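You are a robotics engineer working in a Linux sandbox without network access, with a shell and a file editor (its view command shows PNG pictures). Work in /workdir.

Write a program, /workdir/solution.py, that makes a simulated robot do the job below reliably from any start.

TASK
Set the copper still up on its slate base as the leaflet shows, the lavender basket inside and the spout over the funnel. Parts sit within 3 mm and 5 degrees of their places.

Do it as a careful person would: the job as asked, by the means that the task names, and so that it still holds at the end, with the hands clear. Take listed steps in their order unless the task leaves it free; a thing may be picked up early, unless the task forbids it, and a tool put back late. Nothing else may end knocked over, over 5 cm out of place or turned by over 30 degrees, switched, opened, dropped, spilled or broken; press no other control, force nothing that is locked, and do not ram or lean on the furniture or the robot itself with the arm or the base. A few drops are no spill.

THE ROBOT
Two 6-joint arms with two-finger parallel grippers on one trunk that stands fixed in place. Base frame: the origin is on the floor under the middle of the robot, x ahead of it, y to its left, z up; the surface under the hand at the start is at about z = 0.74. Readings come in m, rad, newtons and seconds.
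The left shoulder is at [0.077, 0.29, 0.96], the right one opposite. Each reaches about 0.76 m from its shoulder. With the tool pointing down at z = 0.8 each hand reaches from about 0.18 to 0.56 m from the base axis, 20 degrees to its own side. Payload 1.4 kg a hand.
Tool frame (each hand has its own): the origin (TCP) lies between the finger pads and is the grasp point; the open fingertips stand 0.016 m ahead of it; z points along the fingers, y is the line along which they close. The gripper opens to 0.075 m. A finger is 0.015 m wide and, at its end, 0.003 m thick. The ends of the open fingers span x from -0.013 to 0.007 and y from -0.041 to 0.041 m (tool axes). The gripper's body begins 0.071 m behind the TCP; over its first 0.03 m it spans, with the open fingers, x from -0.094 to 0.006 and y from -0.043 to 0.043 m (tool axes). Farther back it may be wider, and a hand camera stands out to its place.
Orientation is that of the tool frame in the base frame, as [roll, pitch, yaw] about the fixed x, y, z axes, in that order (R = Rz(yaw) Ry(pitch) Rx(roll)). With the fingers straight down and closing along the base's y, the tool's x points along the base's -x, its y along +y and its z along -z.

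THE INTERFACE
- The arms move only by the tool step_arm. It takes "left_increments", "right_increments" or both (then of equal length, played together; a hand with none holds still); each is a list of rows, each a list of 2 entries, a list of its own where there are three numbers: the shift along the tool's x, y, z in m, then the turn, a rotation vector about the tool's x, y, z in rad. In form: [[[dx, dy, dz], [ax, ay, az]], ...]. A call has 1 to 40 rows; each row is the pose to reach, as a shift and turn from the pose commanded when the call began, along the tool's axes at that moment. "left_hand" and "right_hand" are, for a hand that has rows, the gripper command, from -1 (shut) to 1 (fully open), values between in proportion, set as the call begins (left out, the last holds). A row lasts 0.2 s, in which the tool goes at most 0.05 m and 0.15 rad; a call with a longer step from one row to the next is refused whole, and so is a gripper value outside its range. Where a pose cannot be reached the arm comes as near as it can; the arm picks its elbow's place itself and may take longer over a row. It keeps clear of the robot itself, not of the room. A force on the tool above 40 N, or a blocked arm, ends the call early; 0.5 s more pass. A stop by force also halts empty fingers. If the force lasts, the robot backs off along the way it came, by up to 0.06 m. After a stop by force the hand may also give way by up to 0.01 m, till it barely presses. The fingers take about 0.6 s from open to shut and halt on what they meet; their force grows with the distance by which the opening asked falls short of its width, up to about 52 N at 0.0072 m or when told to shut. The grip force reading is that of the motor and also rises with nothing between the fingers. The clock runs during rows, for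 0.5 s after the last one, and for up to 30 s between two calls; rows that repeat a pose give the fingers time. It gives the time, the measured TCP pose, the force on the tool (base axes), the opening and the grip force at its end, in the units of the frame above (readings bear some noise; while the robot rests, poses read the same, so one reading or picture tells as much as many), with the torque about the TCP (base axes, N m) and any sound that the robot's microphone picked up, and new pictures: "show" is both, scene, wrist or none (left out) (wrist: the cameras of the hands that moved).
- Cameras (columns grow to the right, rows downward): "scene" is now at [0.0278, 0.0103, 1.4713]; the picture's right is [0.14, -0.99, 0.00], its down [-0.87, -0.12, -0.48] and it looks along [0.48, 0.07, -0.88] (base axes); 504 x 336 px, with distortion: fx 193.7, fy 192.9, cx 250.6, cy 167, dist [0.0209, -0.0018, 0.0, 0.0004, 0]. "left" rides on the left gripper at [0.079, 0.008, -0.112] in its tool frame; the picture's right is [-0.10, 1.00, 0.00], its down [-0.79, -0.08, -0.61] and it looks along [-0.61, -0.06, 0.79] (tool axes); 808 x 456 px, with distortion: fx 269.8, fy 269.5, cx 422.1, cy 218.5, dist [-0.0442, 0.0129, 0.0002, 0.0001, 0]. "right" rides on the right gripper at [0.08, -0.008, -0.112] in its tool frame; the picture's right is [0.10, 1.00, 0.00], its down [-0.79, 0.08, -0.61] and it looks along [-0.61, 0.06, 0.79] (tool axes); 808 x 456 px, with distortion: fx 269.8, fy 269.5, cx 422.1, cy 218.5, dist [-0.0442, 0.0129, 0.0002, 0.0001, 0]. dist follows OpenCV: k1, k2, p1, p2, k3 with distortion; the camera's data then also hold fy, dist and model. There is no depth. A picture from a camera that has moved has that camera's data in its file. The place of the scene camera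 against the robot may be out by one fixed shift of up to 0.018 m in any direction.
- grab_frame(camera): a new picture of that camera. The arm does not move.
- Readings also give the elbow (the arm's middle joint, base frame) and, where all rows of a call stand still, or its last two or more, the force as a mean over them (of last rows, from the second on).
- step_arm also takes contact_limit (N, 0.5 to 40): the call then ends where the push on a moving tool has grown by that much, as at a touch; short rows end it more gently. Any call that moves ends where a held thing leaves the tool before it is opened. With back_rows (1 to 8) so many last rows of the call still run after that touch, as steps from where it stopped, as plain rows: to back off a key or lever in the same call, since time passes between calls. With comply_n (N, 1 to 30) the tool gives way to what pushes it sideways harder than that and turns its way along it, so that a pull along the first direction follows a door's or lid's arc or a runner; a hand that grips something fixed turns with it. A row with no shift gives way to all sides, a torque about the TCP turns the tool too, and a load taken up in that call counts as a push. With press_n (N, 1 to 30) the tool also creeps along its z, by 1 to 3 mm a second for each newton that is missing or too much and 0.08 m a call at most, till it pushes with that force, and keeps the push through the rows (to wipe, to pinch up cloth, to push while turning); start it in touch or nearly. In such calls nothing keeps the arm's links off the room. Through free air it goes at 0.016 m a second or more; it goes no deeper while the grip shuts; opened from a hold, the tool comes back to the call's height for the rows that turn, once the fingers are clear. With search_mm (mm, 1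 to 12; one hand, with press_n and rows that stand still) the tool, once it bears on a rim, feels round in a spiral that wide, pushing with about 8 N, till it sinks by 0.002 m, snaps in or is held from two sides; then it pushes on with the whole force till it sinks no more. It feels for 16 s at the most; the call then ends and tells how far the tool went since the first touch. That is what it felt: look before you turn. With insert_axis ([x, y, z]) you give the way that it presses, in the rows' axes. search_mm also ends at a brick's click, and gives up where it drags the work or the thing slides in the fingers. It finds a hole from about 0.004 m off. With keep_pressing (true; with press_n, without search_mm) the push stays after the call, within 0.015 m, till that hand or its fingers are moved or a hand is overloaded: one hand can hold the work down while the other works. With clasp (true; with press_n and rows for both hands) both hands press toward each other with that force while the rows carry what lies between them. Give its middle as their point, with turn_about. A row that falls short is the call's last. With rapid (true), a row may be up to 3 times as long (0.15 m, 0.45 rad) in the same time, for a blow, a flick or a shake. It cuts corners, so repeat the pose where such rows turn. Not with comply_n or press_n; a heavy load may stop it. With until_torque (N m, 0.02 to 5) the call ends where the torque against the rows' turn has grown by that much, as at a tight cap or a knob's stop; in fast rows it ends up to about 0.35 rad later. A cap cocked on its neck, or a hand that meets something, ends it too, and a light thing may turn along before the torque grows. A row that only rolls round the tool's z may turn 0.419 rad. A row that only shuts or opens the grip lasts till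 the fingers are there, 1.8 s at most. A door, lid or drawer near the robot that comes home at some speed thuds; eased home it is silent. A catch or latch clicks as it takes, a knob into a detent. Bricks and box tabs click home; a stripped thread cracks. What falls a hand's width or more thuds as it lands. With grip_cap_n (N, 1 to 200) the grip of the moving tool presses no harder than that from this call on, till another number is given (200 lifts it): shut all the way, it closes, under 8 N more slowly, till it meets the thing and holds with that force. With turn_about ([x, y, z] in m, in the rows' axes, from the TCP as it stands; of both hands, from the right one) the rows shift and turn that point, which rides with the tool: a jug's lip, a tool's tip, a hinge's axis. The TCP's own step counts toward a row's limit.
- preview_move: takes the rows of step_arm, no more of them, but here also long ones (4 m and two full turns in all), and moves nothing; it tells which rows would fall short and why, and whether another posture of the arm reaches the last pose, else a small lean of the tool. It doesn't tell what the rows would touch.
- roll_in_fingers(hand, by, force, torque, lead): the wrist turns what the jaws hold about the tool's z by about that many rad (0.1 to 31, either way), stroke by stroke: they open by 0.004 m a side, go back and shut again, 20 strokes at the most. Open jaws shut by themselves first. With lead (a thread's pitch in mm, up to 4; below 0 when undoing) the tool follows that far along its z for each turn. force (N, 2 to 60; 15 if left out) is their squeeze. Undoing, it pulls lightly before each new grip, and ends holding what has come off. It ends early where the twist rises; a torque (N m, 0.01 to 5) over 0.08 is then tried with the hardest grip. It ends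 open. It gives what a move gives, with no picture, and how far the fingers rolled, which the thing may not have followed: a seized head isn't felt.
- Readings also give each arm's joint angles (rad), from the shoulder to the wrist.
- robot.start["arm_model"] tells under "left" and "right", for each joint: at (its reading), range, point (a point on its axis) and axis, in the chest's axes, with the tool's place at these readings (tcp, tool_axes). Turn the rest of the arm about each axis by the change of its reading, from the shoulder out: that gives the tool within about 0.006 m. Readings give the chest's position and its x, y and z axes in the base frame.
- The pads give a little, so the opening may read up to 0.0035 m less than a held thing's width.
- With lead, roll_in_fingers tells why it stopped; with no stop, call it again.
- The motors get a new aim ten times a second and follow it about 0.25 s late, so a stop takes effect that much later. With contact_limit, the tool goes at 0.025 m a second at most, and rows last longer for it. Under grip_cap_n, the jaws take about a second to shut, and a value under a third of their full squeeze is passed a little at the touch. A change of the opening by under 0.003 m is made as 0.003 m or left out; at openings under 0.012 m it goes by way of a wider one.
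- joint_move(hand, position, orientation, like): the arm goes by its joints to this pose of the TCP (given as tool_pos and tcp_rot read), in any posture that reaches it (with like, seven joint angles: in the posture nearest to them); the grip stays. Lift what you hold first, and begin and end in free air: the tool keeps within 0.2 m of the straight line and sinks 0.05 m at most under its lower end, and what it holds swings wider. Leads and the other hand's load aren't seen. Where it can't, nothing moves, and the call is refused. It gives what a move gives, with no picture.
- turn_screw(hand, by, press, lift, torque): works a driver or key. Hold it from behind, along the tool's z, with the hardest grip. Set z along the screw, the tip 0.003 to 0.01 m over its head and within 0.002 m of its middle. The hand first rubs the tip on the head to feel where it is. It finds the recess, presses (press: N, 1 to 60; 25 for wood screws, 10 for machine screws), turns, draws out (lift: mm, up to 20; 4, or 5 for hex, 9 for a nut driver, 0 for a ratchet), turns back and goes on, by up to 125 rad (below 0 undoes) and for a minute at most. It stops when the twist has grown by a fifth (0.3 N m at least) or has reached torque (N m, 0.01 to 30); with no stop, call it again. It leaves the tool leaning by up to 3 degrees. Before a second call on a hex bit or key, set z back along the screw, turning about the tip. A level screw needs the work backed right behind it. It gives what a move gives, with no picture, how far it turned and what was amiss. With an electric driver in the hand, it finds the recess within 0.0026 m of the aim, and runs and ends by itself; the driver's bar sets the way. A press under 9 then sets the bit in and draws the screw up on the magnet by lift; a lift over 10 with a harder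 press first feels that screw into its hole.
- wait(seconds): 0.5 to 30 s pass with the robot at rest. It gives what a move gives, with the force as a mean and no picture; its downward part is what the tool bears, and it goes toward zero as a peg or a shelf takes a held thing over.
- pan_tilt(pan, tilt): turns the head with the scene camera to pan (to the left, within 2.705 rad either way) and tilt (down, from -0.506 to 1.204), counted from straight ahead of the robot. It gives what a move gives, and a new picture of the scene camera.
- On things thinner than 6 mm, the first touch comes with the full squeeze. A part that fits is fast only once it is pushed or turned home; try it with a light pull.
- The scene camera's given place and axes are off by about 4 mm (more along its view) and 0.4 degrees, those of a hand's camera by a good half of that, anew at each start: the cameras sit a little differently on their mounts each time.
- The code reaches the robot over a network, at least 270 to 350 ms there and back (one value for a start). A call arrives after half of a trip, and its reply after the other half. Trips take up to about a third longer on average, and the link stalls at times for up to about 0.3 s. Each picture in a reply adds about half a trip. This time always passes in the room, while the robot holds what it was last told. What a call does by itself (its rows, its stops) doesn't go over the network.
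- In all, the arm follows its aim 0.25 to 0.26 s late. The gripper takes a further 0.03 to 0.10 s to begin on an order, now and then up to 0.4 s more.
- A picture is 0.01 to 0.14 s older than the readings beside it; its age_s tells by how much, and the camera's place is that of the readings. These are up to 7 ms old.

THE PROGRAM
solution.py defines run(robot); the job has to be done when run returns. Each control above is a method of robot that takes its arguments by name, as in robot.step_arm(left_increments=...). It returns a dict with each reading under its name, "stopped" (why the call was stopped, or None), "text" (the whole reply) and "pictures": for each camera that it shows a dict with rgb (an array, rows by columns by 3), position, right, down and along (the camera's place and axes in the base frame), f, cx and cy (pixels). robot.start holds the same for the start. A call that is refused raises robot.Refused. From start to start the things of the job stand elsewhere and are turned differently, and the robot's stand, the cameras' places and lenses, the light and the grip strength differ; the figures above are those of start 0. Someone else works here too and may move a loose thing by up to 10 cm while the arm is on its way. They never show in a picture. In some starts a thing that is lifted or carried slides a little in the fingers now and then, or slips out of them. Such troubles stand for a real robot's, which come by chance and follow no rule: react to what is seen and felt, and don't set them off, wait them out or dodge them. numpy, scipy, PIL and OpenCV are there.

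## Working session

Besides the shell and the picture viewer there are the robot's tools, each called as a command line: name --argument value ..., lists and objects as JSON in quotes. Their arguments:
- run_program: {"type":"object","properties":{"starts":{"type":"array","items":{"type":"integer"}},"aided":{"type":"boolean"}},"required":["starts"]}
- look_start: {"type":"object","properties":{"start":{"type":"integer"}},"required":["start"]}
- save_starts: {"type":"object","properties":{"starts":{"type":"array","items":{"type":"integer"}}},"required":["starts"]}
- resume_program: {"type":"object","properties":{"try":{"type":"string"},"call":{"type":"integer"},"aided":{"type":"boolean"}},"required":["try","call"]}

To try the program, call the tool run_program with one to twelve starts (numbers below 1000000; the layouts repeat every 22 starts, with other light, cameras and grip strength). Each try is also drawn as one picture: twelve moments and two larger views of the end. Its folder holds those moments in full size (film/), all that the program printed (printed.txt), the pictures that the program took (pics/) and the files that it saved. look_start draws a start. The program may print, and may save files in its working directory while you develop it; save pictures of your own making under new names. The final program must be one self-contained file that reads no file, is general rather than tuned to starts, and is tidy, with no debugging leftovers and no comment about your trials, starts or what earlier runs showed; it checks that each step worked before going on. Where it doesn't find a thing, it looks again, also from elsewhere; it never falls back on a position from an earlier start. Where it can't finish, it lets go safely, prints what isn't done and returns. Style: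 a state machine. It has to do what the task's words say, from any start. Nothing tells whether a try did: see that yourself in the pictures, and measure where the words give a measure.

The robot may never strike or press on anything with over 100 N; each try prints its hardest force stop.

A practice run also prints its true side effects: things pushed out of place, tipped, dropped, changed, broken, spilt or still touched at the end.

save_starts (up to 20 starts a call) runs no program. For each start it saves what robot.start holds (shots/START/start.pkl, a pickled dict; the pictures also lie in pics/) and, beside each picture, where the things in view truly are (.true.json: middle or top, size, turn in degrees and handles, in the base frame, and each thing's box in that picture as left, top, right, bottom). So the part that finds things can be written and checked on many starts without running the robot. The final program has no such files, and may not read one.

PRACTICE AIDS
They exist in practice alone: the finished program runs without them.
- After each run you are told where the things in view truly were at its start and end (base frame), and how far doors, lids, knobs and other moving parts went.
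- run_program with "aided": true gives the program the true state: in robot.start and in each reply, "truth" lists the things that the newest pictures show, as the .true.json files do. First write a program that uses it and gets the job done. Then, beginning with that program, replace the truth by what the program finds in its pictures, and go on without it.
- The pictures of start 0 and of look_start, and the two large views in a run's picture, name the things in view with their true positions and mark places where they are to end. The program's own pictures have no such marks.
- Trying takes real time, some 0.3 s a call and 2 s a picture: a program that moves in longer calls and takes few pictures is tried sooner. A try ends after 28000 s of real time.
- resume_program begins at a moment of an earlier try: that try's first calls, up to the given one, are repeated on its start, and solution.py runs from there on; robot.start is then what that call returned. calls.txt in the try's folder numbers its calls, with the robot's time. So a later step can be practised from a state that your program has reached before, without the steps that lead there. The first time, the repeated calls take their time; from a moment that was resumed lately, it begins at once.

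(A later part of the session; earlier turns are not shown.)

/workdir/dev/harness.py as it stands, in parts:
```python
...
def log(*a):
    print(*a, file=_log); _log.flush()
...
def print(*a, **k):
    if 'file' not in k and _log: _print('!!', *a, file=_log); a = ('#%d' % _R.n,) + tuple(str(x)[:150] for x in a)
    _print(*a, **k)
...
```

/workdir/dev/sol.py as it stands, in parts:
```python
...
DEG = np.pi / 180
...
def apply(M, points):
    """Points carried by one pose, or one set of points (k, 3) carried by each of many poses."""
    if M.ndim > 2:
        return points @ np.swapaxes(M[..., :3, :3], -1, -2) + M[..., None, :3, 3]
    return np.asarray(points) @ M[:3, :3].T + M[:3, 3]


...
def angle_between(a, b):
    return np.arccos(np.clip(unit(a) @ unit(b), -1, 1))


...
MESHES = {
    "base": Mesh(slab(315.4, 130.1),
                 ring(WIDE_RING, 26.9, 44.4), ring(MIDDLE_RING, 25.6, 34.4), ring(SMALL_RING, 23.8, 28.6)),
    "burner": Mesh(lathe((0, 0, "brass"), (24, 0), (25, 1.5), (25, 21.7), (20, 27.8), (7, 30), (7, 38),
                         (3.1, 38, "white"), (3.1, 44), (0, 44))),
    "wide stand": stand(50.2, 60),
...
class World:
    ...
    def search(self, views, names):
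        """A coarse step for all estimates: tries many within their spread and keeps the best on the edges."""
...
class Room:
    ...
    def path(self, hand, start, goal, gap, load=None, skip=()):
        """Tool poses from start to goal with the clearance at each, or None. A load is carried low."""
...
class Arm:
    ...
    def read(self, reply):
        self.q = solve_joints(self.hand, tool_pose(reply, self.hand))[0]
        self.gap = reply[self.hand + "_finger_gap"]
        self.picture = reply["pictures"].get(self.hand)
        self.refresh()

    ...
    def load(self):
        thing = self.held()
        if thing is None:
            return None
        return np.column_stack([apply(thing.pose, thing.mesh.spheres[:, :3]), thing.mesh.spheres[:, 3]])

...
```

run_program --starts '[111,112,113,115,117,121,126,127]' --aided true

```text
start 111: the program ran to its end; ended at 696 s after 277 calls; force stops 0; side effects: none; picture: runs/029_start111/film.png
truly, at the start (base frame, m): slate still base middle [0.349, -0.001, 0.753], turned 117.0 degrees; spirit burner middle [0.304, 0.238, 0.762], turned -112.0 degrees; wide iron stand middle [0.367, 0.354, 0.77], turned 86.0 degrees; copper boiler middle [0.585, 0.331, 0.778], turned 120.0 degrees; lavender basket middle [0.444, 0.218, 0.769], turned -2.0 degrees; onion dome middle [0.542, 0.178, 0.781], turned -86.0 degrees; small glass flask middle [0.362, -0.314, 0.768], turned 178.0 degrees; enamel funnel middle [0.238, -0.253, 0.757], turned 169.0 degrees; tall iron stand middle [0.266, -0.352, 0.785], turned -89.0 degrees; cooling pot middle [0.486, -0.338, 0.785], turned 3.0 degrees; swan neck pipe middle [0.485, -0.222, 0.786], turned 180.0 degrees; thermometer middle [0.458,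 -0.261, 0.749], turned 79.0 degrees; drilled oak block middle [0.418, -0.222, 0.762], turned -180.0 degrees; address label middle [0.31, 0.51, 0.815], turned -90.0 degrees; leaflet middle [0.715, -0.009, 0.873], turned -87.0 degrees
truly, at the end (base frame, m): slate still base middle [0.349, -0.001, 0.753], turned 117.0 degrees; spirit burner middle [0.391, -0.082, 0.78], turned -147.0 degrees; wide iron stand middle [0.391, -0.082, 0.788], turned 28.0 degrees; copper boiler middle [0.391, -0.083, 0.848], turned 74.0 degrees; onion dome middle [0.391, -0.082, 0.913], turned -120.0 degrees; small glass flask middle [0.293, 0.105, 0.786], turned -140.0 degrees; enamel funnel middle [0.294, 0.106, 0.817], turned -88.0 degrees; tall iron stand middle [0.326, 0.042, 0.803], turned -63.0 degrees; cooling pot middle [0.32, 0.057, 0.885], turned 117.0 degrees; swan neck pipe middle [0.359, -0.02, 0.956], turned 117.0 degrees; thermometer middle [0.391, -0.083, 1.012], turned 159.0 degrees; address label middle [0.31, 0.51, 0.815], turned -90.0 degrees; label feeder middle [0.336, 0.51, 0.777], turned -90.0 degrees; drilled oak block middle [0.417, -0.222, 0.762], turned -180.0 degrees; brown carton right bottom flap middle [0.288, 0.7, 0.744], turned to -0.0 degrees (shut 90.0, open 0.0); brown carton back bottom flap middle [0.284, 0.735, 0.751], turned to 0.0 degrees (shut 90.0, open 0.0)
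truly, parts that move: brown carton back bottom flap turns from 90 (shut) to 0 (open) degrees: 0 at the start, 0 to 0 on the way, 0 at the end; brown carton right bottom flap turns from 90 (shut) to 0 (open) degrees: -0 at the start, -0 to -0 on the way, -0 at the end; brown carton right top flap turns from 90 (shut) to 0 (open) degrees: -0 at the start, -0 to -0 on the way, -0 at the end; brown carton back wall turns from 90 (shut) to 0 (open) degrees: 178 at the start, 178 to 178 on the way, 178 at the end; brown carton back top flap turns from 90 (shut) to 0 (open) degrees: 0 at the start, 0 to 0 on the way, 0 at the end
#167 tall stand: test: the held thing left the tool
#276 The still is set up.
TRUE over 2.6mm/3deg:

start 112: the program ran to its end; ended at 608 s after 120 calls; force stops 0; side effects: none; picture: runs/029_start112/film.png
truly, at the start (base frame, m): slate still base middle [0.461, 0.097, 0.753], turned 176.0 degrees; spirit burner middle [0.431, 0.246, 0.762], turned 106.0 degrees; wide iron stand middle [0.344, 0.465, 0.77], turned 113.0 degrees; copper boiler middle [0.569, 0.44, 0.778], turned 174.0 degrees; lavender basket middle [0.406, 0.339, 0.769], turned -51.0 degrees; onion dome middle [0.555, 0.286, 0.781], turned -48.0 degrees; small glass flask middle [0.489, -0.21, 0.768], turned -86.0 degrees; enamel funnel middle [0.293, -0.068, 0.757], turned -118.0 degrees; tall iron stand middle [0.364, -0.168, 0.785], turned -91.0 degrees; cooling pot middle [0.601, -0.166, 0.785], turned -15.0 degrees; swan neck pipe middle [0.538, -0.053, 0.786], turned -177.0 degrees; thermometer middle [0.277, -0.217, 0.749], turned 17.0 degrees; drilled oak block middle [0.471, -0.057, 0.762], turned -177.0 degrees
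truly, at the end (base frame, m): slate still base middle [0.461, 0.097, 0.753], turned 176.0 degrees; spirit burner middle [0.553, 0.09, 0.78], turned 88.0 degrees; wide iron stand middle [0.553, 0.09, 0.788], turned 86.0 degrees; copper boiler middle [0.559, 0.219, 0.798], turned 166.0 degrees; lavender basket middle [0.406, 0.339, 0.769], turned -51.0 degrees; onion dome middle [0.554, 0.298, 0.781], turned -51.0 degrees; small glass flask middle [0.489, -0.21, 0.768], turned -86.0 degrees; enamel funnel middle [0.293, -0.068, 0.757], turned -118.0 degrees; tall iron stand middle [0.364, -0.168, 0.785], turned -91.0 degrees; cooling pot middle [0.601, -0.166, 0.785], turned -15.0 degrees; swan neck pipe middle [0.538, -0.053, 0.786], turned -177.0 degrees; thermometer middle [0.277, -0.217, 0.749], turned 17.0 degrees; address label middle [0.36, 0.66, 0.815], turned -90.0 degrees; label feeder middle [0.386, 0.66, 0.777], turned -90.0 degrees; drilled oak block middle [0.471, -0.057, 0.762], turned -177.0 degrees
truly, parts that move: brown carton back bottom flap turns from 90 (shut) to 0 (open) degrees: 0 at the start, 0 to 0 on the way, 0 at the end; brown carton right bottom flap turns from 90 (shut) to 0 (open) degrees: -0 at the start, -0 to -0 on the way, -0 at the end; brown carton right top flap turns from 90 (shut) to 0 (open) degrees: -0 at the start, -0 to -0 on the way, -0 at the end; brown carton back wall turns from 90 (shut) to 0 (open) degrees: 178 at the start, 178 to 178 on the way, 178 at the end; brown carton right wall turns from 90 (shut) to 0 (open) degrees: 2 at the start, 2 to 2 on the way, 2 at the end
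#63 boiler: test: the held thing left the tool
#103 boiler: the boiler is nowhere to be seen
#110 boiler: no grasp is within reach
#111 boiler: no grasp is within reach
#112 boiler: no grasp is within reach
#113 boiler: no grasp is within reach
#114 boiler: no grasp is within reach
#115 boiler: no grasp is within reach
#116 boiler: no grasp is within reach
#117 boiler: no grasp is within reach
#118 boiler: no grasp is within reach
#119 Not done: boiler, basket, dome, flask, funnel, tall stand, pot, pipe, thermometer
TRUE over 2.6mm/3deg: boil(3,-129,-50|0,48) bask(164,-238,-113|0,0) dome(14,-207,-132|0,0) flas(-169,304,-18|0,0) funn(36,176,-60|0,0) tall(31,271,-18|3,0) pot(-189,249,-100|169,0) pipe(-64,136,-170|7,0) ther(254,326,-263|0,96)

start 113: the program ran to its end; ended at 2602 s after 516 calls; force stops 0; side effects: none; picture: runs/029_start113/film.png
truly, at the start (base frame, m): slate still base middle [0.369, 0.082, 0.753], turned -90.0 degrees; spirit burner middle [0.226, 0.191, 0.762], turned -162.0 degrees; wide iron stand middle [0.323, 0.45, 0.77], turned 80.0 degrees; copper boiler middle [0.485, 0.519, 0.778], turned 14.0 degrees; lavender basket middle [0.46, 0.325, 0.769], turned 145.0 degrees; onion dome middle [0.339, 0.32, 0.781], turned 103.0 degrees; small glass flask middle [0.374, -0.258, 0.768], turned -1.0 degrees; enamel funnel middle [0.235, 0.109, 0.757], turned 126.0 degrees; tall iron stand middle [0.211, -0.245, 0.785], turned -75.0 degrees; cooling pot middle [0.486, -0.233, 0.785], turned -148.0 degrees; swan neck pipe middle [0.435, -0.122, 0.786], turned 180.0 degrees; thermometer middle [0.307, -0.191, 0.749], turned -81.0 degrees; drilled oak block middle [0.368, -0.122, 0.762], turned -180.0 degrees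; leaflet middle [0.673, 0.108, 0.873], turned -89.0 degrees
truly, at the end (base frame, m): slate still base middle [0.369, 0.082, 0.753], turned -90.0 degrees; spirit burner middle [0.369, 0.174, 0.78], turned -108.0 degrees; wide iron stand middle [0.369, 0.174, 0.788], turned -1.0 degrees; copper boiler middle [0.369, 0.173, 0.848], turned -31.0 degrees; onion dome middle [0.369, 0.174, 0.913], turned 61.0 degrees; small glass flask middle [0.368, -0.038, 0.786], turned 28.0 degrees; enamel funnel middle [0.369, -0.038, 0.817], turned 53.0 degrees; tall iron stand middle [0.369, 0.033, 0.803], turned -91.0 degrees; cooling pot middle [0.586, -0.239, 0.773], turned -48.0 degrees; swan neck pipe middle [0.435, -0.121, 0.786], turned -180.0 degrees; thermometer middle [0.307, -0.191, 0.749], turned -81.0 degrees; address label middle [0.26, 0.61, 0.815], turned -90.0 degrees; label feeder middle [0.286, 0.61, 0.777], turned -90.0 degrees; drilled oak block middle [0.368, -0.121, 0.762], turned -180.0 degrees
truly, parts that move: brown carton right bottom flap turns from 90 (shut) to 0 (open) degrees: -0 at the start, -0 to -0 on the way, -0 at the end; brown carton right top flap turns from 90 (shut) to 0 (open) degrees: -0 at the start, -0 to -0 on the way, -0 at the end; brown carton back wall turns from 90 (shut) to 0 (open) degrees: 178 at the start, 178 to 178 on the way, 178 at the end; brown carton back top flap turns from 90 (shut) to 0 (open) degrees: 0 at the start, 0 to 0 on the way, 0 at the end; brown carton right wall turns from 90 (shut) to 0 (open) degrees: 2 at the start, 2 to 2 on the way, 2 at the end; brown carton back bottom flap turns from 90 (shut) to 0 (open) degrees: 0 at the start, 0 to 0 on the way, 0 at the end
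#22 burner: things are not as they were
#37 burner: test: the held thing left the tool
#136 dome: test: the held thing left the tool
#177 dome: the dome is nowhere to be seen
#222 dome: the dome is nowhere to be seen
#264 dome: the dome is nowhere to be seen
#306 dome: the dome is nowhere to be seen
#348 dome: the dome is nowhere to be seen
#402 funnel: test: the held thing left the tool
#441 funnel: the funnel is nowhere to be seen
#498 pot: test: the held thing left the tool
#505 pot: no grasp is within reach
#506 pot: no grasp is within reach
#507 pot: no grasp is within reach
#508 pot: no grasp is within reach
#509 pot: no grasp is within reach
#510 pot: no grasp is within reach
#511 pot: no grasp is within reach
#512 pot: no grasp is within reach
#513 pot: no grasp is within reach
#514 pot: no grasp is within reach
#515 Not done: pot, pipe, thermometer
TRUE over 2.6mm/3deg: pot(261,206,-112|42,90) pipe(296,136,-170|-90,0) ther(366,-62,-263|0,96)

start 115: the program ran to its end; ended at 644 s after 269 calls; force stops 0; side effects: none; picture: runs/029_start115/film.png
truly, at the start (base frame, m): slate still base middle [0.39, -0.042, 0.753], turned -93.0 degrees; spirit burner middle [0.443, 0.171, 0.762], turned 166.0 degrees; wide iron stand middle [0.374, 0.317, 0.77], turned 95.0 degrees; copper boiler middle [0.528, 0.329, 0.778], turned -62.0 degrees; lavender basket middle [0.56, 0.0, 0.769], turned -40.0 degrees; onion dome middle [0.556, 0.189, 0.781], turned -97.0 degrees; small glass flask middle [0.272, -0.108, 0.768], turned -105.0 degrees; enamel funnel middle [0.272, 0.11, 0.757], turned -24.0 degrees; tall iron stand middle [0.375, -0.374, 0.785], turned 16.0 degrees; cooling pot middle [0.571, -0.391, 0.785], turned 139.0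 degrees; swan neck pipe middle [0.503, -0.269, 0.786], turned -180.0 degrees; thermometer middle [0.503, -0.146, 0.749], turned -176.0 degrees; drilled oak block middle [0.436, -0.269, 0.762], turned -180.0 degrees; address label middle [0.31, 0.46, 0.815], turned -90.0 degrees; label feeder middle [0.336, 0.46, 0.777], turned -90.0 degrees
truly, at the end (base frame, m): slate still base middle [0.39, -0.042, 0.753], turned -93.0 degrees; spirit burner middle [0.394, 0.05, 0.78], turned 149.0 degrees; wide iron stand middle [0.394, 0.051, 0.788], turned 87.0 degrees; copper boiler middle [0.394, 0.05, 0.848], turned -99.0 degrees; onion dome middle [0.394, 0.05, 0.913], turned -114.0 degrees; small glass flask middle [0.385, -0.162, 0.786], turned -122.0 degrees; enamel funnel middle [0.385, -0.162, 0.817], turned -57.0 degrees; tall iron stand middle [0.389, -0.09, 0.803], turned 87.0 degrees; cooling pot middle [0.388, -0.106, 0.885], turned -93.0 degrees; swan neck pipe middle [0.391, -0.02, 0.956], turned -92.0 degrees; thermometer middle [0.393, 0.05, 1.012], turned 144.0 degrees; address label middle [0.31, 0.46, 0.815], turned -90.0 degrees; label feeder middle [0.336, 0.46, 0.777], turned -90.0 degrees; drilled oak block middle [0.436, -0.269, 0.762], turned -180.0 degrees; brown carton back bottom flap middle [0.284, 0.685, 0.751], turned to 0.0 degrees (shut 90.0, open 0.0); brown carton back wall middle [0.373, 0.685, 0.751], turned to 178.0 degrees (shut 90.0, open 0.0)
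truly, parts that move: brown carton back bottom flap turns from 90 (shut) to 0 (open) degrees: 0 at the start, 0 to 0 on the way, 0 at the end; brown carton right bottom flap turns from 90 (shut) to 0 (open) degrees: -0 at the start, -0 to -0 on the way, -0 at the end; brown carton right top flap turns from 90 (shut) to 0 (open) degrees: -0 at the start, -0 to -0 on the way, -0 at the end; brown carton right wall turns from 90 (shut) to 0 (open) degrees: 2 at the start, 2 to 2 on the way, 2 at the end; brown carton back wall turns from 90 (shut) to 0 (open) degrees: 178 at the start, 178 to 178 on the way, 178 at the end
#66 boiler: the left arm was halted: stopped in row 6 (left hand): the held thing left the tool; the commanded pose is now the measured one
#81 boiler: test: the held thing left the tool
#268 The still is set up.
TRUE over 2.6mm/3deg:

start 117: the program ran to its end; ended at 700 s after 290 calls; force stops 0; side effects: none; picture: runs/029_start117/film.png
truly, at the start (base frame, m): slate still base middle [0.301, 0.053, 0.753], turned -101.0 degrees; spirit burner middle [0.459, 0.13, 0.762], turned 159.0 degrees; wide iron stand middle [0.378, 0.399, 0.77], turned 178.0 degrees; copper boiler middle [0.536, 0.408, 0.778], turned -84.0 degrees; lavender basket middle [0.312, 0.296, 0.769], turned -103.0 degrees; onion dome middle [0.466, 0.271, 0.781], turned -81.0 degrees; small glass flask middle [0.351, -0.281, 0.768], turned -89.0 degrees; enamel funnel middle [0.483, 0.0, 0.757], turned 84.0 degrees; tall iron stand middle [0.245, -0.281, 0.785], turned -175.0 degrees; cooling pot middle [0.457, -0.274, 0.785], turned 173.0 degrees; swan neck pipe middle [0.435, -0.172, 0.786], turned 180.0 degrees; thermometer middle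 [0.459, -0.117, 0.749], turned -90.0 degrees; drilled oak block middle [0.368, -0.172, 0.762], turned -180.0 degrees; leaflet middle [0.662, -0.077, 0.873], turned -88.0 degrees; address label middle [0.26, 0.56, 0.815], turned -90.0 degrees
truly, at the end (base frame, m): slate still base middle [0.301, 0.053, 0.753], turned -101.0 degrees; wide iron stand middle [0.319, 0.144, 0.788], turned 169.0 degrees; copper boiler middle [0.318, 0.144, 0.848], turned -125.0 degrees; onion dome middle [0.318, 0.143, 0.913], turned -106.0 degrees; small glass flask middle [0.279, -0.065, 0.786], turned -56.0 degrees; enamel funnel middle [0.278, -0.065, 0.817], turned 59.0 degrees; tall iron stand middle [0.292, 0.005, 0.803], turned 169.0 degrees; cooling pot middle [0.289, -0.011, 0.885], turned -101.0 degrees; swan neck pipe middle [0.305, 0.075, 0.956], turned -101.0 degrees; thermometer middle [0.318, 0.144, 1.012], turned 160.0 degrees; address label middle [0.26, 0.56, 0.815], turned -90.0 degrees; label feeder middle [0.286, 0.56, 0.777], turned -90.0 degrees; drilled oak block middle [0.367, -0.172, 0.762], turned 180.0 degrees; brown carton right bottom flap middle [0.238, 0.75, 0.744], turned to -0.0 degrees (shut 90.0, open 0.0); brown carton back bottom flap middle [0.234, 0.785, 0.751], turned to 0.0 degrees (shut 90.0, open 0.0); brown carton back wall middle [0.323, 0.785, 0.751], turned to 178.0 degrees (shut 90.0, open 0.0)
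truly, parts that move: brown carton right top flap turns from 90 (shut) to 0 (open) degrees: -0 at the start, -0 to -0 on the way, -0 at the end; brown carton right bottom flap turns from 90 (shut) to 0 (open) degrees: -0 at the start, -0 to -0 on the way, -0 at the end; brown carton right wall turns from 90 (shut) to 0 (open) degrees: 2 at the start, 2 to 2 on the way, 2 at the end; brown carton back bottom flap turns from 90 (shut) to 0 (open) degrees: 0 at the start, 0 to 0 on the way, 0 at the end; brown carton back wall turns from 90 (shut) to 0 (open) degrees: 178 at the start, 178 to 178 on the way, 178 at the end
#126 flask: test: the held thing left the tool
#216 pipe: the right arm was halted: stopped in row 5 (right hand): the held thing left the tool; the commanded pose is now the measured one
#250 thermometer: test: the held thing left the tool
#289 The still is set up.
TRUE over 2.6mm/3deg:

start 121: the program ran to its end; ended at 2297 s after 390 calls; force stops 0; side effects: none; picture: runs/029_start121/film.png
truly, at the start (base frame, m): slate still base middle [0.405, 0.148, 0.753], turned -90.0 degrees; spirit burner middle [0.528, 0.208, 0.762], turned 1.0 degrees; wide iron stand middle [0.341, 0.423, 0.77], turned -118.0 degrees; copper boiler middle [0.522, 0.417, 0.778], turned 135.0 degrees; lavender basket middle [0.455, 0.548, 0.769], turned 178.0 degrees; onion dome middle [0.279, 0.235, 0.781], turned 3.0 degrees; small glass flask middle [0.396, -0.166, 0.768], turned 88.0 degrees; enamel funnel middle [0.294, 0.096, 0.757], turned 148.0 degrees; tall iron stand middle [0.28, -0.179, 0.785], turned -71.0 degrees; cooling pot middle [0.541, -0.214, 0.785], turned 36.0 degrees; swan neck pipe middle [0.574, -0.047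, 0.75], turned -64.0 degrees; thermometer middle [0.353, -0.133, 0.749], turned -49.0 degrees; drilled oak block middle [0.422, -0.08, 0.762], turned -179.0 degrees; leaflet middle [0.727, 0.22, 0.873], turned -88.0 degrees
truly, at the end (base frame, m): 
truly, parts that move: brown carton back wall turns from 90 (shut) to 0 (open) degrees: 178 at the start, 178 to 178 on the way, 178 at the end; brown carton back bottom flap turns from 90 (shut) to 0 (open) degrees: 0 at the start, 0 to 0 on the way, 0 at the end; brown carton right top flap turns from 90 (shut) to 0 (open) degrees: -0 at the start, -0 to -0 on the way, -0 at the end; brown carton back top flap turns from 90 (shut) to 0 (open) degrees: 0 at the start, 0 to 0 on the way, 0 at the end
#63 boiler: test: the held thing left the tool
#116 dome: test: the held thing left the tool
#158 dome: the dome is nowhere to be seen
#198 dome: the dome is nowhere to be seen
#203 dome: things are not as they were
#243 dome: the dome is nowhere to be seen
#285 dome: the dome is nowhere to be seen
#290 dome: things are not as they were
#303 dome: things are not as they were
#344 dome: the dome is nowhere to be seen
#383 dome: the dome is nowhere to be seen
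#388 dome: things are not as they were
#389 Not done: dome, flask, funnel, tall stand, pot, pipe, thermometer
TRUE over 2.6mm/3deg: dome(26,-179,-131|0,180) flas(193,-9,-18|0,0) funn(-69,-111,-60|0,0) tall(278,-125,-18|19,0) pot(324,122,-100|126,0) pipe(224,138,-206|26,91) ther(373,-52,-263|0,96)

start 126: the program ran to its end; ended at 2239 s after 428 calls; force stops 0; side effects: none; picture: runs/029_start126/film.png
truly, at the start (base frame, m): slate still base middle [0.326, -0.011, 0.753], turned 89.0 degrees; spirit burner middle [0.466, -0.007, 0.762], turned -111.0 degrees; wide iron stand middle [0.31, 0.322, 0.77], turned -179.0 degrees; copper boiler middle [0.645, 0.354, 0.778], turned 120.0 degrees; lavender basket middle [0.288, 0.204, 0.769], turned 20.0 degrees; onion dome middle [0.482, 0.138, 0.781], turned 174.0 degrees; small glass flask middle [0.394, -0.307, 0.768], turned 91.0 degrees; enamel funnel middle [0.215, 0.004, 0.757], turned -152.0 degrees; tall iron stand middle [0.273, -0.387, 0.785], turned -128.0 degrees; cooling pot middle [0.491, -0.35, 0.785], turned 94.0 degrees; swan neck pipe middle [0.448, -0.229, 0.786], turned 179.0 degrees; thermometer middle [0.481, -0.14, 0.749], turned -89.0 degrees; drilled oak block middle [0.381, -0.228, 0.762], turned 179.0 degrees; leaflet middle [0.664, -0.071, 0.873], turned -91.0 degrees
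truly, at the end (base frame, m): slate still base middle [0.326, -0.011, 0.753], turned 89.0 degrees; spirit burner middle [0.325, -0.104, 0.78], turned -125.0 degrees; wide iron stand middle [0.324, -0.103, 0.788], turned 89.0 degrees; copper boiler middle [0.324, -0.104, 0.848], turned 63.0 degrees; onion dome middle [0.324, -0.105, 0.913], turned 145.0 degrees; small glass flask middle [0.327, 0.108, 0.786], turned 150.0 degrees; enamel funnel middle [0.246, 0.078, 0.753], turned -154.0 degrees; tall iron stand middle [0.273, -0.387, 0.785], turned -128.0 degrees; cooling pot middle [0.491, -0.35, 0.785], turned 94.0 degrees; swan neck pipe middle [0.448, -0.229, 0.786], turned 179.0 degrees; thermometer middle [0.481, -0.14, 0.749], turned -89.0 degrees; address label middle [0.26, 0.51, 0.815], turned -90.0 degrees; label feeder middle [0.286, 0.51, 0.777], turned -90.0 degrees; drilled oak block middle [0.381, -0.228, 0.762], turned 179.0 degrees; brown carton right bottom flap middle [0.238, 0.7, 0.744], turned to -0.0 degrees (shut 90.0, open 0.0); brown carton back bottom flap middle [0.234, 0.735, 0.751], turned to 0.0 degrees (shut 90.0, open 0.0)
truly, parts that move: brown carton right top flap turns from 90 (shut) to 0 (open) degrees: -0 at the start, -0 to -0 on the way, -0 at the end; brown carton back top flap turns from 90 (shut) to 0 (open) degrees: 0 at the start, 0 to 0 on the way, 0 at the end; brown carton right bottom flap turns from 90 (shut) to 0 (open) degrees: -0 at the start, -0 to -0 on the way, -0 at the end; brown carton right wall turns from 90 (shut) to 0 (open) degrees: 2 at the start, 2 to 2 on the way, 2 at the end; brown carton back wall turns from 90 (shut) to 0 (open) degrees: 178 at the start, 178 to 178 on the way, 178 at the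 end; brown carton back bottom flap turns from 90 (shut) to 0 (open) degrees: 0 at the start, 0 to 0 on the way, 0 at the end
#26 burner: the left arm was halted: stopped in row 6 (left hand): the held thing left the tool; the commanded pose is now the measured one
#168 funnel: test: the held thing left the tool
#208 funnel: the funnel is nowhere to be seen
#245 funnel: the funnel is nowhere to be seen
#283 funnel: the funnel is nowhere to be seen
#324 funnel: the funnel is nowhere to be seen
#329 funnel: things are not as they were
#333 funnel: things are not as they were
#343 funnel: the part has left the fingers
#344 funnel: the right arm was halted: stopped in row 1 (right hand): the held thing left the tool; the commanded pose is now the measured one
#385 funnel: the funnel is nowhere to be seen
#426 funnel: the funnel is nowhere to be seen
#427 Not done: funnel, tall stand, pot, pipe, thermometer
TRUE over 2.6mm/3deg: funn(-32,82,-64|0,57) tall(-424,46,-18|-37,0) pot(-401,-172,-100|5,0) pipe(-123,-196,-170|90,0) ther(-34,-157,-263|0,96)

start 127: the program ran to its end; ended at 657 s after 279 calls; force stops 0; side effects: none; picture: runs/029_start127/film.png
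truly, at the start (base frame, m): slate still base middle [0.416, 0.011, 0.753], turned -88.0 degrees; spirit burner middle [0.288, 0.207, 0.762], turned -180.0 degrees; wide iron stand middle [0.318, 0.362, 0.77], turned 25.0 degrees; copper boiler middle [0.495, 0.264, 0.778], turned 11.0 degrees; lavender basket middle [0.357, 0.244, 0.769], turned -89.0 degrees; onion dome middle [0.559, -0.04, 0.781], turned -176.0 degrees; small glass flask middle [0.463, -0.352, 0.768], turned 29.0 degrees; enamel funnel middle [0.304, -0.025, 0.757], turned -178.0 degrees; tall iron stand middle [0.3, -0.337, 0.785], turned -97.0 degrees; cooling pot middle [0.583, -0.339, 0.785], turned -98.0 degrees; swan neck pipe middle [0.465, -0.197, 0.777], turned 173.0 degrees; thermometer middle [0.236, 0.06, 0.749], turned -55.0 degrees; drilled oak block middle [0.431, -0.225, 0.762], turned 179.0 degrees; leaflet middle [0.726, 0.008, 0.873], turned -92.0 degrees; address label middle [0.31, 0.51, 0.815], turned -90.0 degrees
truly, at the end (base frame, m): slate still base middle [0.416, 0.011, 0.753], turned -88.0 degrees; spirit burner middle [0.413, 0.102, 0.78], turned -178.0 degrees; wide iron stand middle [0.412, 0.103, 0.788], turned 2.0 degrees; copper boiler middle [0.412, 0.103, 0.848], turned -17.0 degrees; onion dome middle [0.412, 0.103, 0.913], turned -142.0 degrees; small glass flask middle [0.42, -0.109, 0.786], turned 61.0 degrees; enamel funnel middle [0.42, -0.109, 0.817], turned 154.0 degrees; tall iron stand middle [0.418, -0.038, 0.803], turned -88.0 degrees; cooling pot middle [0.418, -0.054, 0.885], turned -88.0 degrees; swan neck pipe middle [0.415, 0.033, 0.956], turned -88.0 degrees; thermometer middle [0.412, 0.103, 1.012], turned 99.0 degrees; address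 label middle [0.31, 0.51, 0.815], turned -90.0 degrees; label feeder middle [0.336, 0.51, 0.777], turned -90.0 degrees; drilled oak block middle [0.431, -0.225, 0.762], turned 179.0 degrees; brown carton back bottom flap middle [0.284, 0.735, 0.751], turned to 0.0 degrees (shut 90.0, open 0.0); brown carton back wall middle [0.373, 0.735, 0.751], turned to 178.0 degrees (shut 90.0, open 0.0)
truly, parts that move: brown carton back bottom flap turns from 90 (shut) to 0 (open) degrees: 0 at the start, 0 to 0 on the way, 0 at the end; brown carton right bottom flap turns from 90 (shut) to 0 (open) degrees: -0 at the start, -0 to -0 on the way, -0 at the end; brown carton right top flap turns from 90 (shut) to 0 (open) degrees: -0 at the start, -0 to -0 on the way, -0 at the end; brown carton right wall turns from 90 (shut) to 0 (open) degrees: 2 at the start, 2 to 2 on the way, 2 at the end; brown carton back wall turns from 90 (shut) to 0 (open) degrees: 178 at the start, 178 to 178 on the way, 178 at the end; brown carton back top flap turns from 90 (shut) to 0 (open) degrees: 0 at the start, 0 to 0 on the way, 0 at the end
#102 dome: things are not as they were
#278 The still is set up.
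TRUE over 2.6mm/3deg:
```

```bash
cd /workdir; grep -h "TEST DROP" runs/029*/log.txt; cat > tmp/dr2.py <<'E'
from tools import *
import re
for f in sorted(sum([glob.glob(f'/workdir/runs/{p}*/log.txt') for p in sys.argv[1:]],[])):
    L=open(f).read(); r=os.path.dirname(f); O=sorted(glob.glob(r+'/obs*.pkl'))
    for m in re.finditer(r'!! ([a-z ]+): [^\n]*(left the tool|left the fingers)',L):
        n=int(re.findall(r'#(\d+)',L[:m.start()])[-1]); k=m.group(1); e=re.search(r'\n(APPROACH|GIVE_UP) [a-z ]+ #(\d+)',L[m.start():]); n2=int(e.group(2))
        print(r[-12:],n,'-',n2,k,'test' if 'test' in m.group(0) else 'REAL',end=' '); last=None; first=None
        for p in O:
            if n+1<int(p[-8:-4])<=n2+1:
                o=pickle.load(open(p,'rb')); T=o.get('truth',{})
                if k in T: last=T[k]; first=first or T[k]
        M=o['after'][2][k][0]
        print(first and (first['centre'],first['tilt']),last and (last['centre'],last['tilt']),'est',None if M is None else ((apply(M,MESHES[k].centre)*1e3).round(),round(angle_between(M[:3,2],Z)/DEG)))
E
./py tmp/dr2.py 029
```

```text
!! TEST DROP tall stand at [ 241. -153.], 53 mm up
!! TEST DROP boiler at [558. 232.], 107 mm up
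!! TEST DROP burner at [277. 238.], 50 mm up
!! TEST DROP dome at [366. 187.], 193 mm up
!! TEST DROP funnel at [250.  51.], 26 mm up
!! TEST DROP pot at [ 476. -179.], 94 mm up
!! TEST DROP boiler at [487. 297.], 24 mm up
!! TEST DROP flask at [282. -75.], 52 mm up
!! TEST DROP thermometer at [407.  17.], 137 mm up
!! TEST DROP boiler at [512. 397.], 29 mm up
!! TEST DROP dome at [316. 236.], 157 mm up
!! TEST DROP funnel at [321. 101.], 99 mm up
029_start111 167 - 171 tall stand test ([0.319, -0.17, 0.788], 79) ([0.319, -0.17, 0.788], 79) est (array([ 320., -172.,  788.]), 79)
029_start112 63 - 118 boiler test ([0.559, 0.219, 0.798], 48) ([0.559, 0.219, 0.798], 48) est (array([553., 235., 783.]), 130)
029_start113 37 - 41 burner test ([0.279, 0.237, 0.762], 0) ([0.279, 0.237, 0.762], 0) est (array([278., 239., 762.]), 0)
029_start113 136 - 355 dome test ([0.36, 0.205, 0.918], 28) ([0.36, 0.205, 0.918], 28) est (array([360., 206., 918.]), 28)
029_start113 402 - 445 funnel test ([0.268, 0.049, 0.753], 57) ([0.268, 0.049, 0.753], 57) est None
029_start113 498 - 514 pot test ([0.586, -0.239, 0.773], 90) ([0.586, -0.239, 0.773], 90) est (array([ 587., -239.,  772.]), 90)
029_start115 66 - 70 boiler REAL ([0.523, 0.315, 0.778], 0) ([0.523, 0.315, 0.778], 0) est (array([523., 316., 778.]), 0)
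029_start115 81 - 85 boiler test ([0.477, 0.302, 0.778], 0) ([0.477, 0.302, 0.778], 0) est (array([477., 303., 778.]), 0)
029_start117 126 - 145 flask test ([0.279, -0.065, 0.791], 15) ([0.279, -0.065, 0.786], 0) est (array([278., -65., 785.]), 0)
029_start117 216 - 220 pipe REAL ([0.436, -0.172, 0.786], 0) ([0.436, -0.172, 0.786], 0) est (array([ 435., -172.,  786.]), 0)
029_start117 250 - 254 thermometer test ([0.45, 0.164, 0.749], 96) ([0.45, 0.164, 0.749], 96) est None
029_start121 63 - 67 boiler test ([0.524, 0.38, 0.778], 0) ([0.524, 0.38, 0.778], 0) est (array([524., 382., 778.]), 0)
029_start121 116 - 202 dome test None None est (array([224., 213., 800.]), 9)
029_start126 26 - 30 burner REAL ([0.429, -0.045, 0.762], 0) ([0.429, -0.045, 0.762], 0) est None
029_start126 168 - 328 funnel test ([0.275, 0.029, 0.771], 57) ([0.275, 0.029, 0.771], 57) est (array([271.,  33., 769.]), 49)
029_start126 343 - 426 funnel REAL ([0.246, 0.078, 0.753], 57) ([0.246, 0.078, 0.753], 57) est None
029_start126 344 - 426 funnel REAL ([0.246, 0.078, 0.753], 57) ([0.246, 0.078, 0.753], 57) est None
```

```bash
cd /workdir && cat dev/tools.py | cut -c1-260; cat dev/replay.py | cut -c1-260
```

```text
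import sys; sys.path.insert(0,'/workdir/dev')
from sol import *
import pickle, json, time, glob, os
np.set_printoptions(precision=2,suppress=True,linewidth=190)
_restore0=World.restore
World.restore=lambda s,snap,*a: _restore0(s,snap if len(snap)==4 else (*snap,{}))
def bare(w):
    v,c,p,_=w.snapshot(); n=len(w.first_covariance); return v,c[:n,:n],p,{}
def virt(view,tgt,half=0.06,n=400):
    z=np.array(tgt)-view.eye; d=np.linalg.norm(z); z/=d; x=unit(np.cross(z,Z)); y=np.cross(z,x)
    f=n/2/half*d; R=np.c_[x,y,z]
    u,w=np.meshgrid(np.arange(n)-n/2+.5,np.arange(n)-n/2+.5)
    uv=view.project(view.eye+np.stack([u/f,w/f,np.ones_like(u)],-1)@R.T)[0].astype(np.float32)
    im=cv2.remap(view.rgb,uv,None,cv2.INTER_CUBIC)
    def proj(P):
        Q=(P-view.eye)@R; return Q[:,:2]/Q[:,2:]*f+n/2-.5
    return im,proj
def crop(view,items,tgt,half=.06,n=400,gam=.75,dots=True,spacing=2.):
    im,proj=virt(view,tgt,half,n); im=np.ascontiguousarray(((im/255.)**gam*255).astype(np.uint8))
    for k,(mesh,M) in enumerate(items if dots else []):
        o=Outline(view,mesh,M,[b for j,b in enumerate(items) if j!=k],spacing,masked=False)
        for (a,b),s in zip(proj(o.points),o.rim):
            if abs(a)<5000 and abs(b)<5000: cv2.circle(im,(int(a*16),int(b*16)),13,(0,255,0) if s else (0,160,255),-1,cv2.LINE_AA,4)
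    return im
def overlay(view,world,k=1,gam=.8):
    im=cv2.resize(((view.rgb/255.)**gam*255).astype(np.uint8),None,fx=k,fy=k,interpolation=cv2.INTER_CUBIC)
    os_=[world.outline(view,n) for n,t in world.things.items() if t.pose is not None and (t.holder is None or t.holder==view.hand or t.holder in world.tools)]+finger_outlines(view)
    for o in os_:
        for (a,b),s in zip((o.uv+.5)*k-.5,o.rim): cv2.circle(im,(int(a*16),int(b*16)),11,(0,255,0) if s else (0,160,255),-1,cv2.LINE_AA,4)
    return im
def sheet(ims,cols,path='/workdir/tmp/a.png'):
    ims=list(ims); h=max(i.shape[0] for i in ims); w=max(i.shape[1] for i in ims)
    ims=[np.pad(i,((0,h-i.shape[0]),(0,w-i.shape[1]),(0,0))) for i in ims]; ims+=[np.zeros_like(ims[0])]*(-len(ims)%cols)
    cv2.imwrite(path,np.vstack([np.hstack(ims[i:i+cols]) for i in range(0,len(ims),cols)])[...,::-1])
def up(x,y,yaw=0,z=.74): return pose(rot_z(yaw*DEG),(x,y,z))
def cal(w,sd=False):
    for h,a in w.arms.items():
        v=a.values; s=np.sqrt(np.diag(w.covariance)[w.arm_slot[h]]); k=np.r_[[1/DEG]*10,[1000]*3,[1/DEG]*3,[1000]*3,[1/DEG]*3]
        print(h[0],*[(v*k)[a:b] for a,b in((0,6),(6,10),(10,13),(13,16),(16,19),(19,22))])
        if sd: print('   sd',s*k)
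NAMES={'slate still base':'base','spirit burner':'burner','wide iron stand':'wide stand','copper boiler':'boiler','lavender basket':'basket','onion dome':'dome','small glass flask':'flask','enamel funnel':'funnel','tall iron stand':'tall stand','cooling pot':'
SETS={int(p.split('start')[1].split('/')[0]):p for p in glob.glob('/workdir/runs/00[78]_start*/survey.pkl')}
def truth(n):
    T={}
    for f in glob.glob(f'/workdir/shots/{n if n<40 else n%22}/pics/*.true.json'):
        d=json.load(open(f))
        for t in (d if isinstance(d,list) else d.get('things',d.get('truth'))):
            if t['name'] in NAMES: T.setdefault(NAMES[t['name']],t)
    return T
def true_pose(name,t):
    c=np.array(t['centre']); yaw=t['yaw']
    if 'stand' in name: yaw+=45
    if name=='pot': c=c-0.017*rot_z(yaw*DEG)[:,0]
    return up(c[0],c[1],yaw)
def survey(n,w):
    S=pickle.load(open(SETS[n],'rb'))
    return [w.admit(View(w.arms[s['h']],s['r']['pictures'][s['h']],solve_joints(s['h'],tool_pose(s['r'],s['h']))[0],s['r'][s['h']+'_finger_gap']),w.views) for s in S]
def fitted(n,path='/workdir/tmp/fits.pkl'):
    w=World(); V=survey(n,w); snap,play=pickle.load(open(path,'rb'))[n]; w.restore(snap)
    for v,p in zip(V,play): v.play[:]=p; v.update()
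    return w,V
def bestviews(V,p,k=3):
    p=np.array(p,float); ok=[v for v in V if v.sees(p+np.array([[0,0,0],[.03,0,0],[-.03,0,0],[0,.03,0],[0,-.03,0]]))[1].all()]
    return sorted(ok,key=lambda v:np.linalg.norm(v.eye-p))[:k]

def found(n):
    w=World(); V=survey(n,w); snap,plays=pickle.load(open(f'/workdir/tmp/found{n}.pkl','rb')); w.restore(snap,V,plays); return w,V
def alltruth(n):
    T=truth(n)
    if n in SETS:
        for s in pickle.load(open(SETS[n],'rb')):
            for t in s['r'].get('truth',[]):
                if t['name'] in NAMES: T.setdefault(NAMES[t['name']],t)
    return T

def camera_pose(picture):
    u, _, v = np.linalg.svd(np.column_stack([picture["right"], picture["down"], picture["along"]]))
    return pose(u @ v, picture["position"])
def obs(run,n,when='after'):
    """world and view of a logged observation"""
    run=run_dir(run)
    o=pickle.load(open(f'{run}/obs{n:04d}.pkl','rb')); w=World(); w.restore(o[when]); w.tools=dict(o['tools']); h=o['hand']
    pic=dict(o['pic'],rgb=cv2.imdecode(o['pic']['rgb'],1))
    v=View(w.arms[h],pic,o['q'] if 'q' in o else solve_joints(h,camera_pose(pic)@inverse(MOUNT[h]))[0],o['gap'])
    w.admit(v)
    if when=='after': v.play[:]=o['play']; v.update()
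    w.tools[h]=v.tool; v.o=o
    return w,v
def items(w,v): return [(t.mesh,w.in_room(t,v)) for t in w.things.values() if t.pose is not None]
def rel_truth(T,B=None):
    """true poses (about mesh.centre) in the base's frame: name -> (centre, yaw, tilt)"""
    b=B or T['base']; M=up(*b['centre'][:2],b['yaw'])
    return {k:(apply(inverse(M),np.array(t['centre']))*1e3,(t['yaw']-b['yaw']+180)%360-180,t['tilt']) for k,t in T.items()}
def history(run,names,lo=0,hi=9999,flip=None):
    run=run_dir(run); B=None
    for f in sorted(glob.glob(run+'/obs*.pkl')):
        n=int(f[-8:-4]); o=pickle.load(open(f,'rb')); B=o['truth'].get('base',B)
        if not lo<=n<=hi or B is None: continue
        T=rel_truth(o['truth'],B); w=World(); w.restore(o['after']); P=o['after'][2]; h=o['hand']
        w.tools=dict(o['tools']); t=P[o['name']] if o['name'] in P else (None,None)
        w.arms[h].payload=((6,MASS[o['name']],apply(t[0],MESHES[o['name']].mass_centre)),) if t[1]==h else ()
        w.tools[h]=w.arms[h].frames(o['q'],o['play'])[-1]; s=''
        for k in names or [o['name']]:
            if k in T and P[k][0] is not None:
                M=inverse(P['base'][0])@w.in_room(w.things[k]); c=apply(M,MESHES[k].centre)*1e3
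                yaw=heading(M[:3,0])/DEG-(45 if 'stand' in k else 0); per=90 if 'stand' in k else 360
                s+=' | %s%s true %s yaw %.0f tilt %d err %s'%(k[:5],'*' if P[k][1] else '',T[k][0].round(1),T[k][1],T[k][2],(c-T[k][0]).round(1))+('' if k in ROUND else ' %.1f'%((yaw-T[k][1]+per/2)%per-per/2))
        if s: print(n,h[0],s)
def run_dir(run): return glob.glob(f'/workdir/runs/{run}*')[0] if not os.path.isdir(f'/workdir/runs/{run}') else f'/workdir/runs/{run}'
def run_views(run,w,count=16):
    """the survey views of a run, from its pics folder"""
    V=[]
    for f in sorted(glob.glob(run_dir(run)+'/pics/*.png')):
        h=f[:-4].split('_')[-1]
        if h in HANDS and not os.path.basename(f).startswith('000'):
            pic=json.load(open(f[:-4]+'.json')); pic['rgb']=cv2.imread(f)[...,::-1].copy()
            V.append(w.admit(View(w.arms[h],pic,solve_joints(h,camera_pose(pic)@inverse(MOUNT[h]))[0],0.0749),V))
            if len(V)==count: break
    return V

def scatter(x,y,c=None,title='',size=(400,400),lim=None):
    import cv2, numpy as np
    im=np.full((size[1],size[0],3),255,np.uint8); x,y=np.asarray(x,float),np.asarray(y,float)
    (x0,x1),(y0,y1)=lim or ((x.min(),x.max()),(y.min(),y.max()))
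    U=lambda a:(35+(a-x0)/(x1-x0+1e-12)*(size[0]-45)); V=lambda a:(size[1]-20-(a-y0)/(y1-y0+1e-12)*(size[1]-35))
    for lo,hi,k in ((x0,x1,0),(y0,y1,1)):
        st=10**np.floor(np.log10((hi-lo)/3)); st*=[1,2,5,10][np.searchsorted([8,16,40],(hi-lo)/st)]
        for t in np.arange(np.ceil(lo/st),hi/st+1e-9)*st:
            if k==0: cv2.line(im,(int(U(t)),0),(int(U(t)),size[1]-20),(225,)*3); cv2.putText(im,'%g'%round(t,6),(int(U(t))-12,size[1]-6),0,.35,(0,0,0))
            else: cv2.line(im,(35,int(V(t))),(size[0],int(V(t))),(225,)*3); cv2.putText(im,'%g'%round(t,6),(0,int(V(t))+3),0,.35,(0,0,0))
    c=np.zeros(len(x)) if c is None else np.asarray(c,float)
    col=cv2.applyColorMap(((c-c.min())/(np.ptp(c)+1e-12)*255).astype(np.uint8)[:,None],cv2.COLORMAP_JET)[:,0]
    for a,b,k in zip(U(x),V(y),col): cv2.circle(im,(int(a),int(b)),2,k.tolist(),-1)
    cv2.putText(im,title,(40,12),0,.45,(0,0,0)); return im
"""replay.py RUN... : runs the logged pictures through observe again; errors of seated parts and false alarms"""
from surveytest import *
import sol
exec(os.environ.get('PATCH',''))
def replay(run):
    j=offline_job(); w=j.world; last=None; E=[]; notes=[]; B=None
    for f in sorted(glob.glob(run_dir(run)+'/obs*.pkl')):
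        n=int(f[-8:-4]); o=pickle.load(open(f,'rb')); h=o['hand']
        if last is None: w.restore(o['before'])
        else:
            for k,(M,holder) in o['before'][2].items():
                M0,h0=last['after'][2][k]; t=w.things[k]
                if holder!=h0 or (M is None)!=(M0 is None) or (M is not None and np.abs(M-M0).max()>3e-3*(1 if n-last['n']<4 else 1)):
                    t.pose,t.holder=M,holder; w.covariance[t.slot,:]=w.covariance[:,t.slot]=0; w.covariance[t.slot,t.slot]=o['before'][1][t.slot,t.slot]
                    if h0 and not holder and hasattr(w,'jolt'): w.jolt([s for s in SEATS if SEATS[s].cover==k],.6*MM)
        last=dict(o,n=n); w.tools=dict(o['tools']); j.agenda=[(o['name'],0)] if o['name'] in SEATS else []; j.missing={}
        t=[t for t in w.things.values() if t.holder==h]; w.arms[h].payload=((6,MASS[t[0].name],apply(t[0].pose,t[0].mesh.mass_centre)),) if t else ()
        pic=dict(o['pic'],rgb=cv2.imdecode(o['pic']['rgb'],1))
        class A:
            calibration=w.arms[h]
            view=staticmethod(lambda: View(w.arms[h],pic,o['q'],o['gap'])); held=staticmethod(lambda: t[0] if t else None)
        v=j.observe(A,(),False); T=o['truth']; B=T.get('base',B)
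        if j.missing: notes.append('#%d %s'%(n,list(j.missing)))
        if B is None or w.things['base'].pose is None: continue
        Bm=w.things['base'].pose; Bt=up(*B['centre'][:2],heading(Bm[:3,0])/DEG)
        for k in SEATS:
            if k in T and w.things[k].pose is not None and w.things[k].holder is None:
                tr=apply(inverse(Bt),np.array(T[k]['centre'])); e=apply(inverse(Bm),w.things[k].centre())-tr
                if np.linalg.norm(tr-apply(SEATS[k].pose,MESHES[k].centre))<.012:
                    yaw=0 if k in ROUND else (heading(w.things[k].pose[:3,0])/DEG-T[k]['yaw']-45*('stand' in k)+45)%90-45
                    E.append((list(SEATS).index(k),n,*e[:2]*1e3,yaw))
    E=np.array(E); r=np.hypot(E[:,2],E[:,3]); bad=collections.Counter(list(SEATS)[int(k)][:4] for k in E[(r>2)|(abs(E[:,4])>2.5),0])
    print(run,'rms %.2f p99 %.1f'%(np.sqrt((r**2).mean()/2),np.percentile(r,99)),dict(bad),*notes,flush=True); return E
if __name__=='__main__':
    for r in sys.argv[1:]: replay(r)
```

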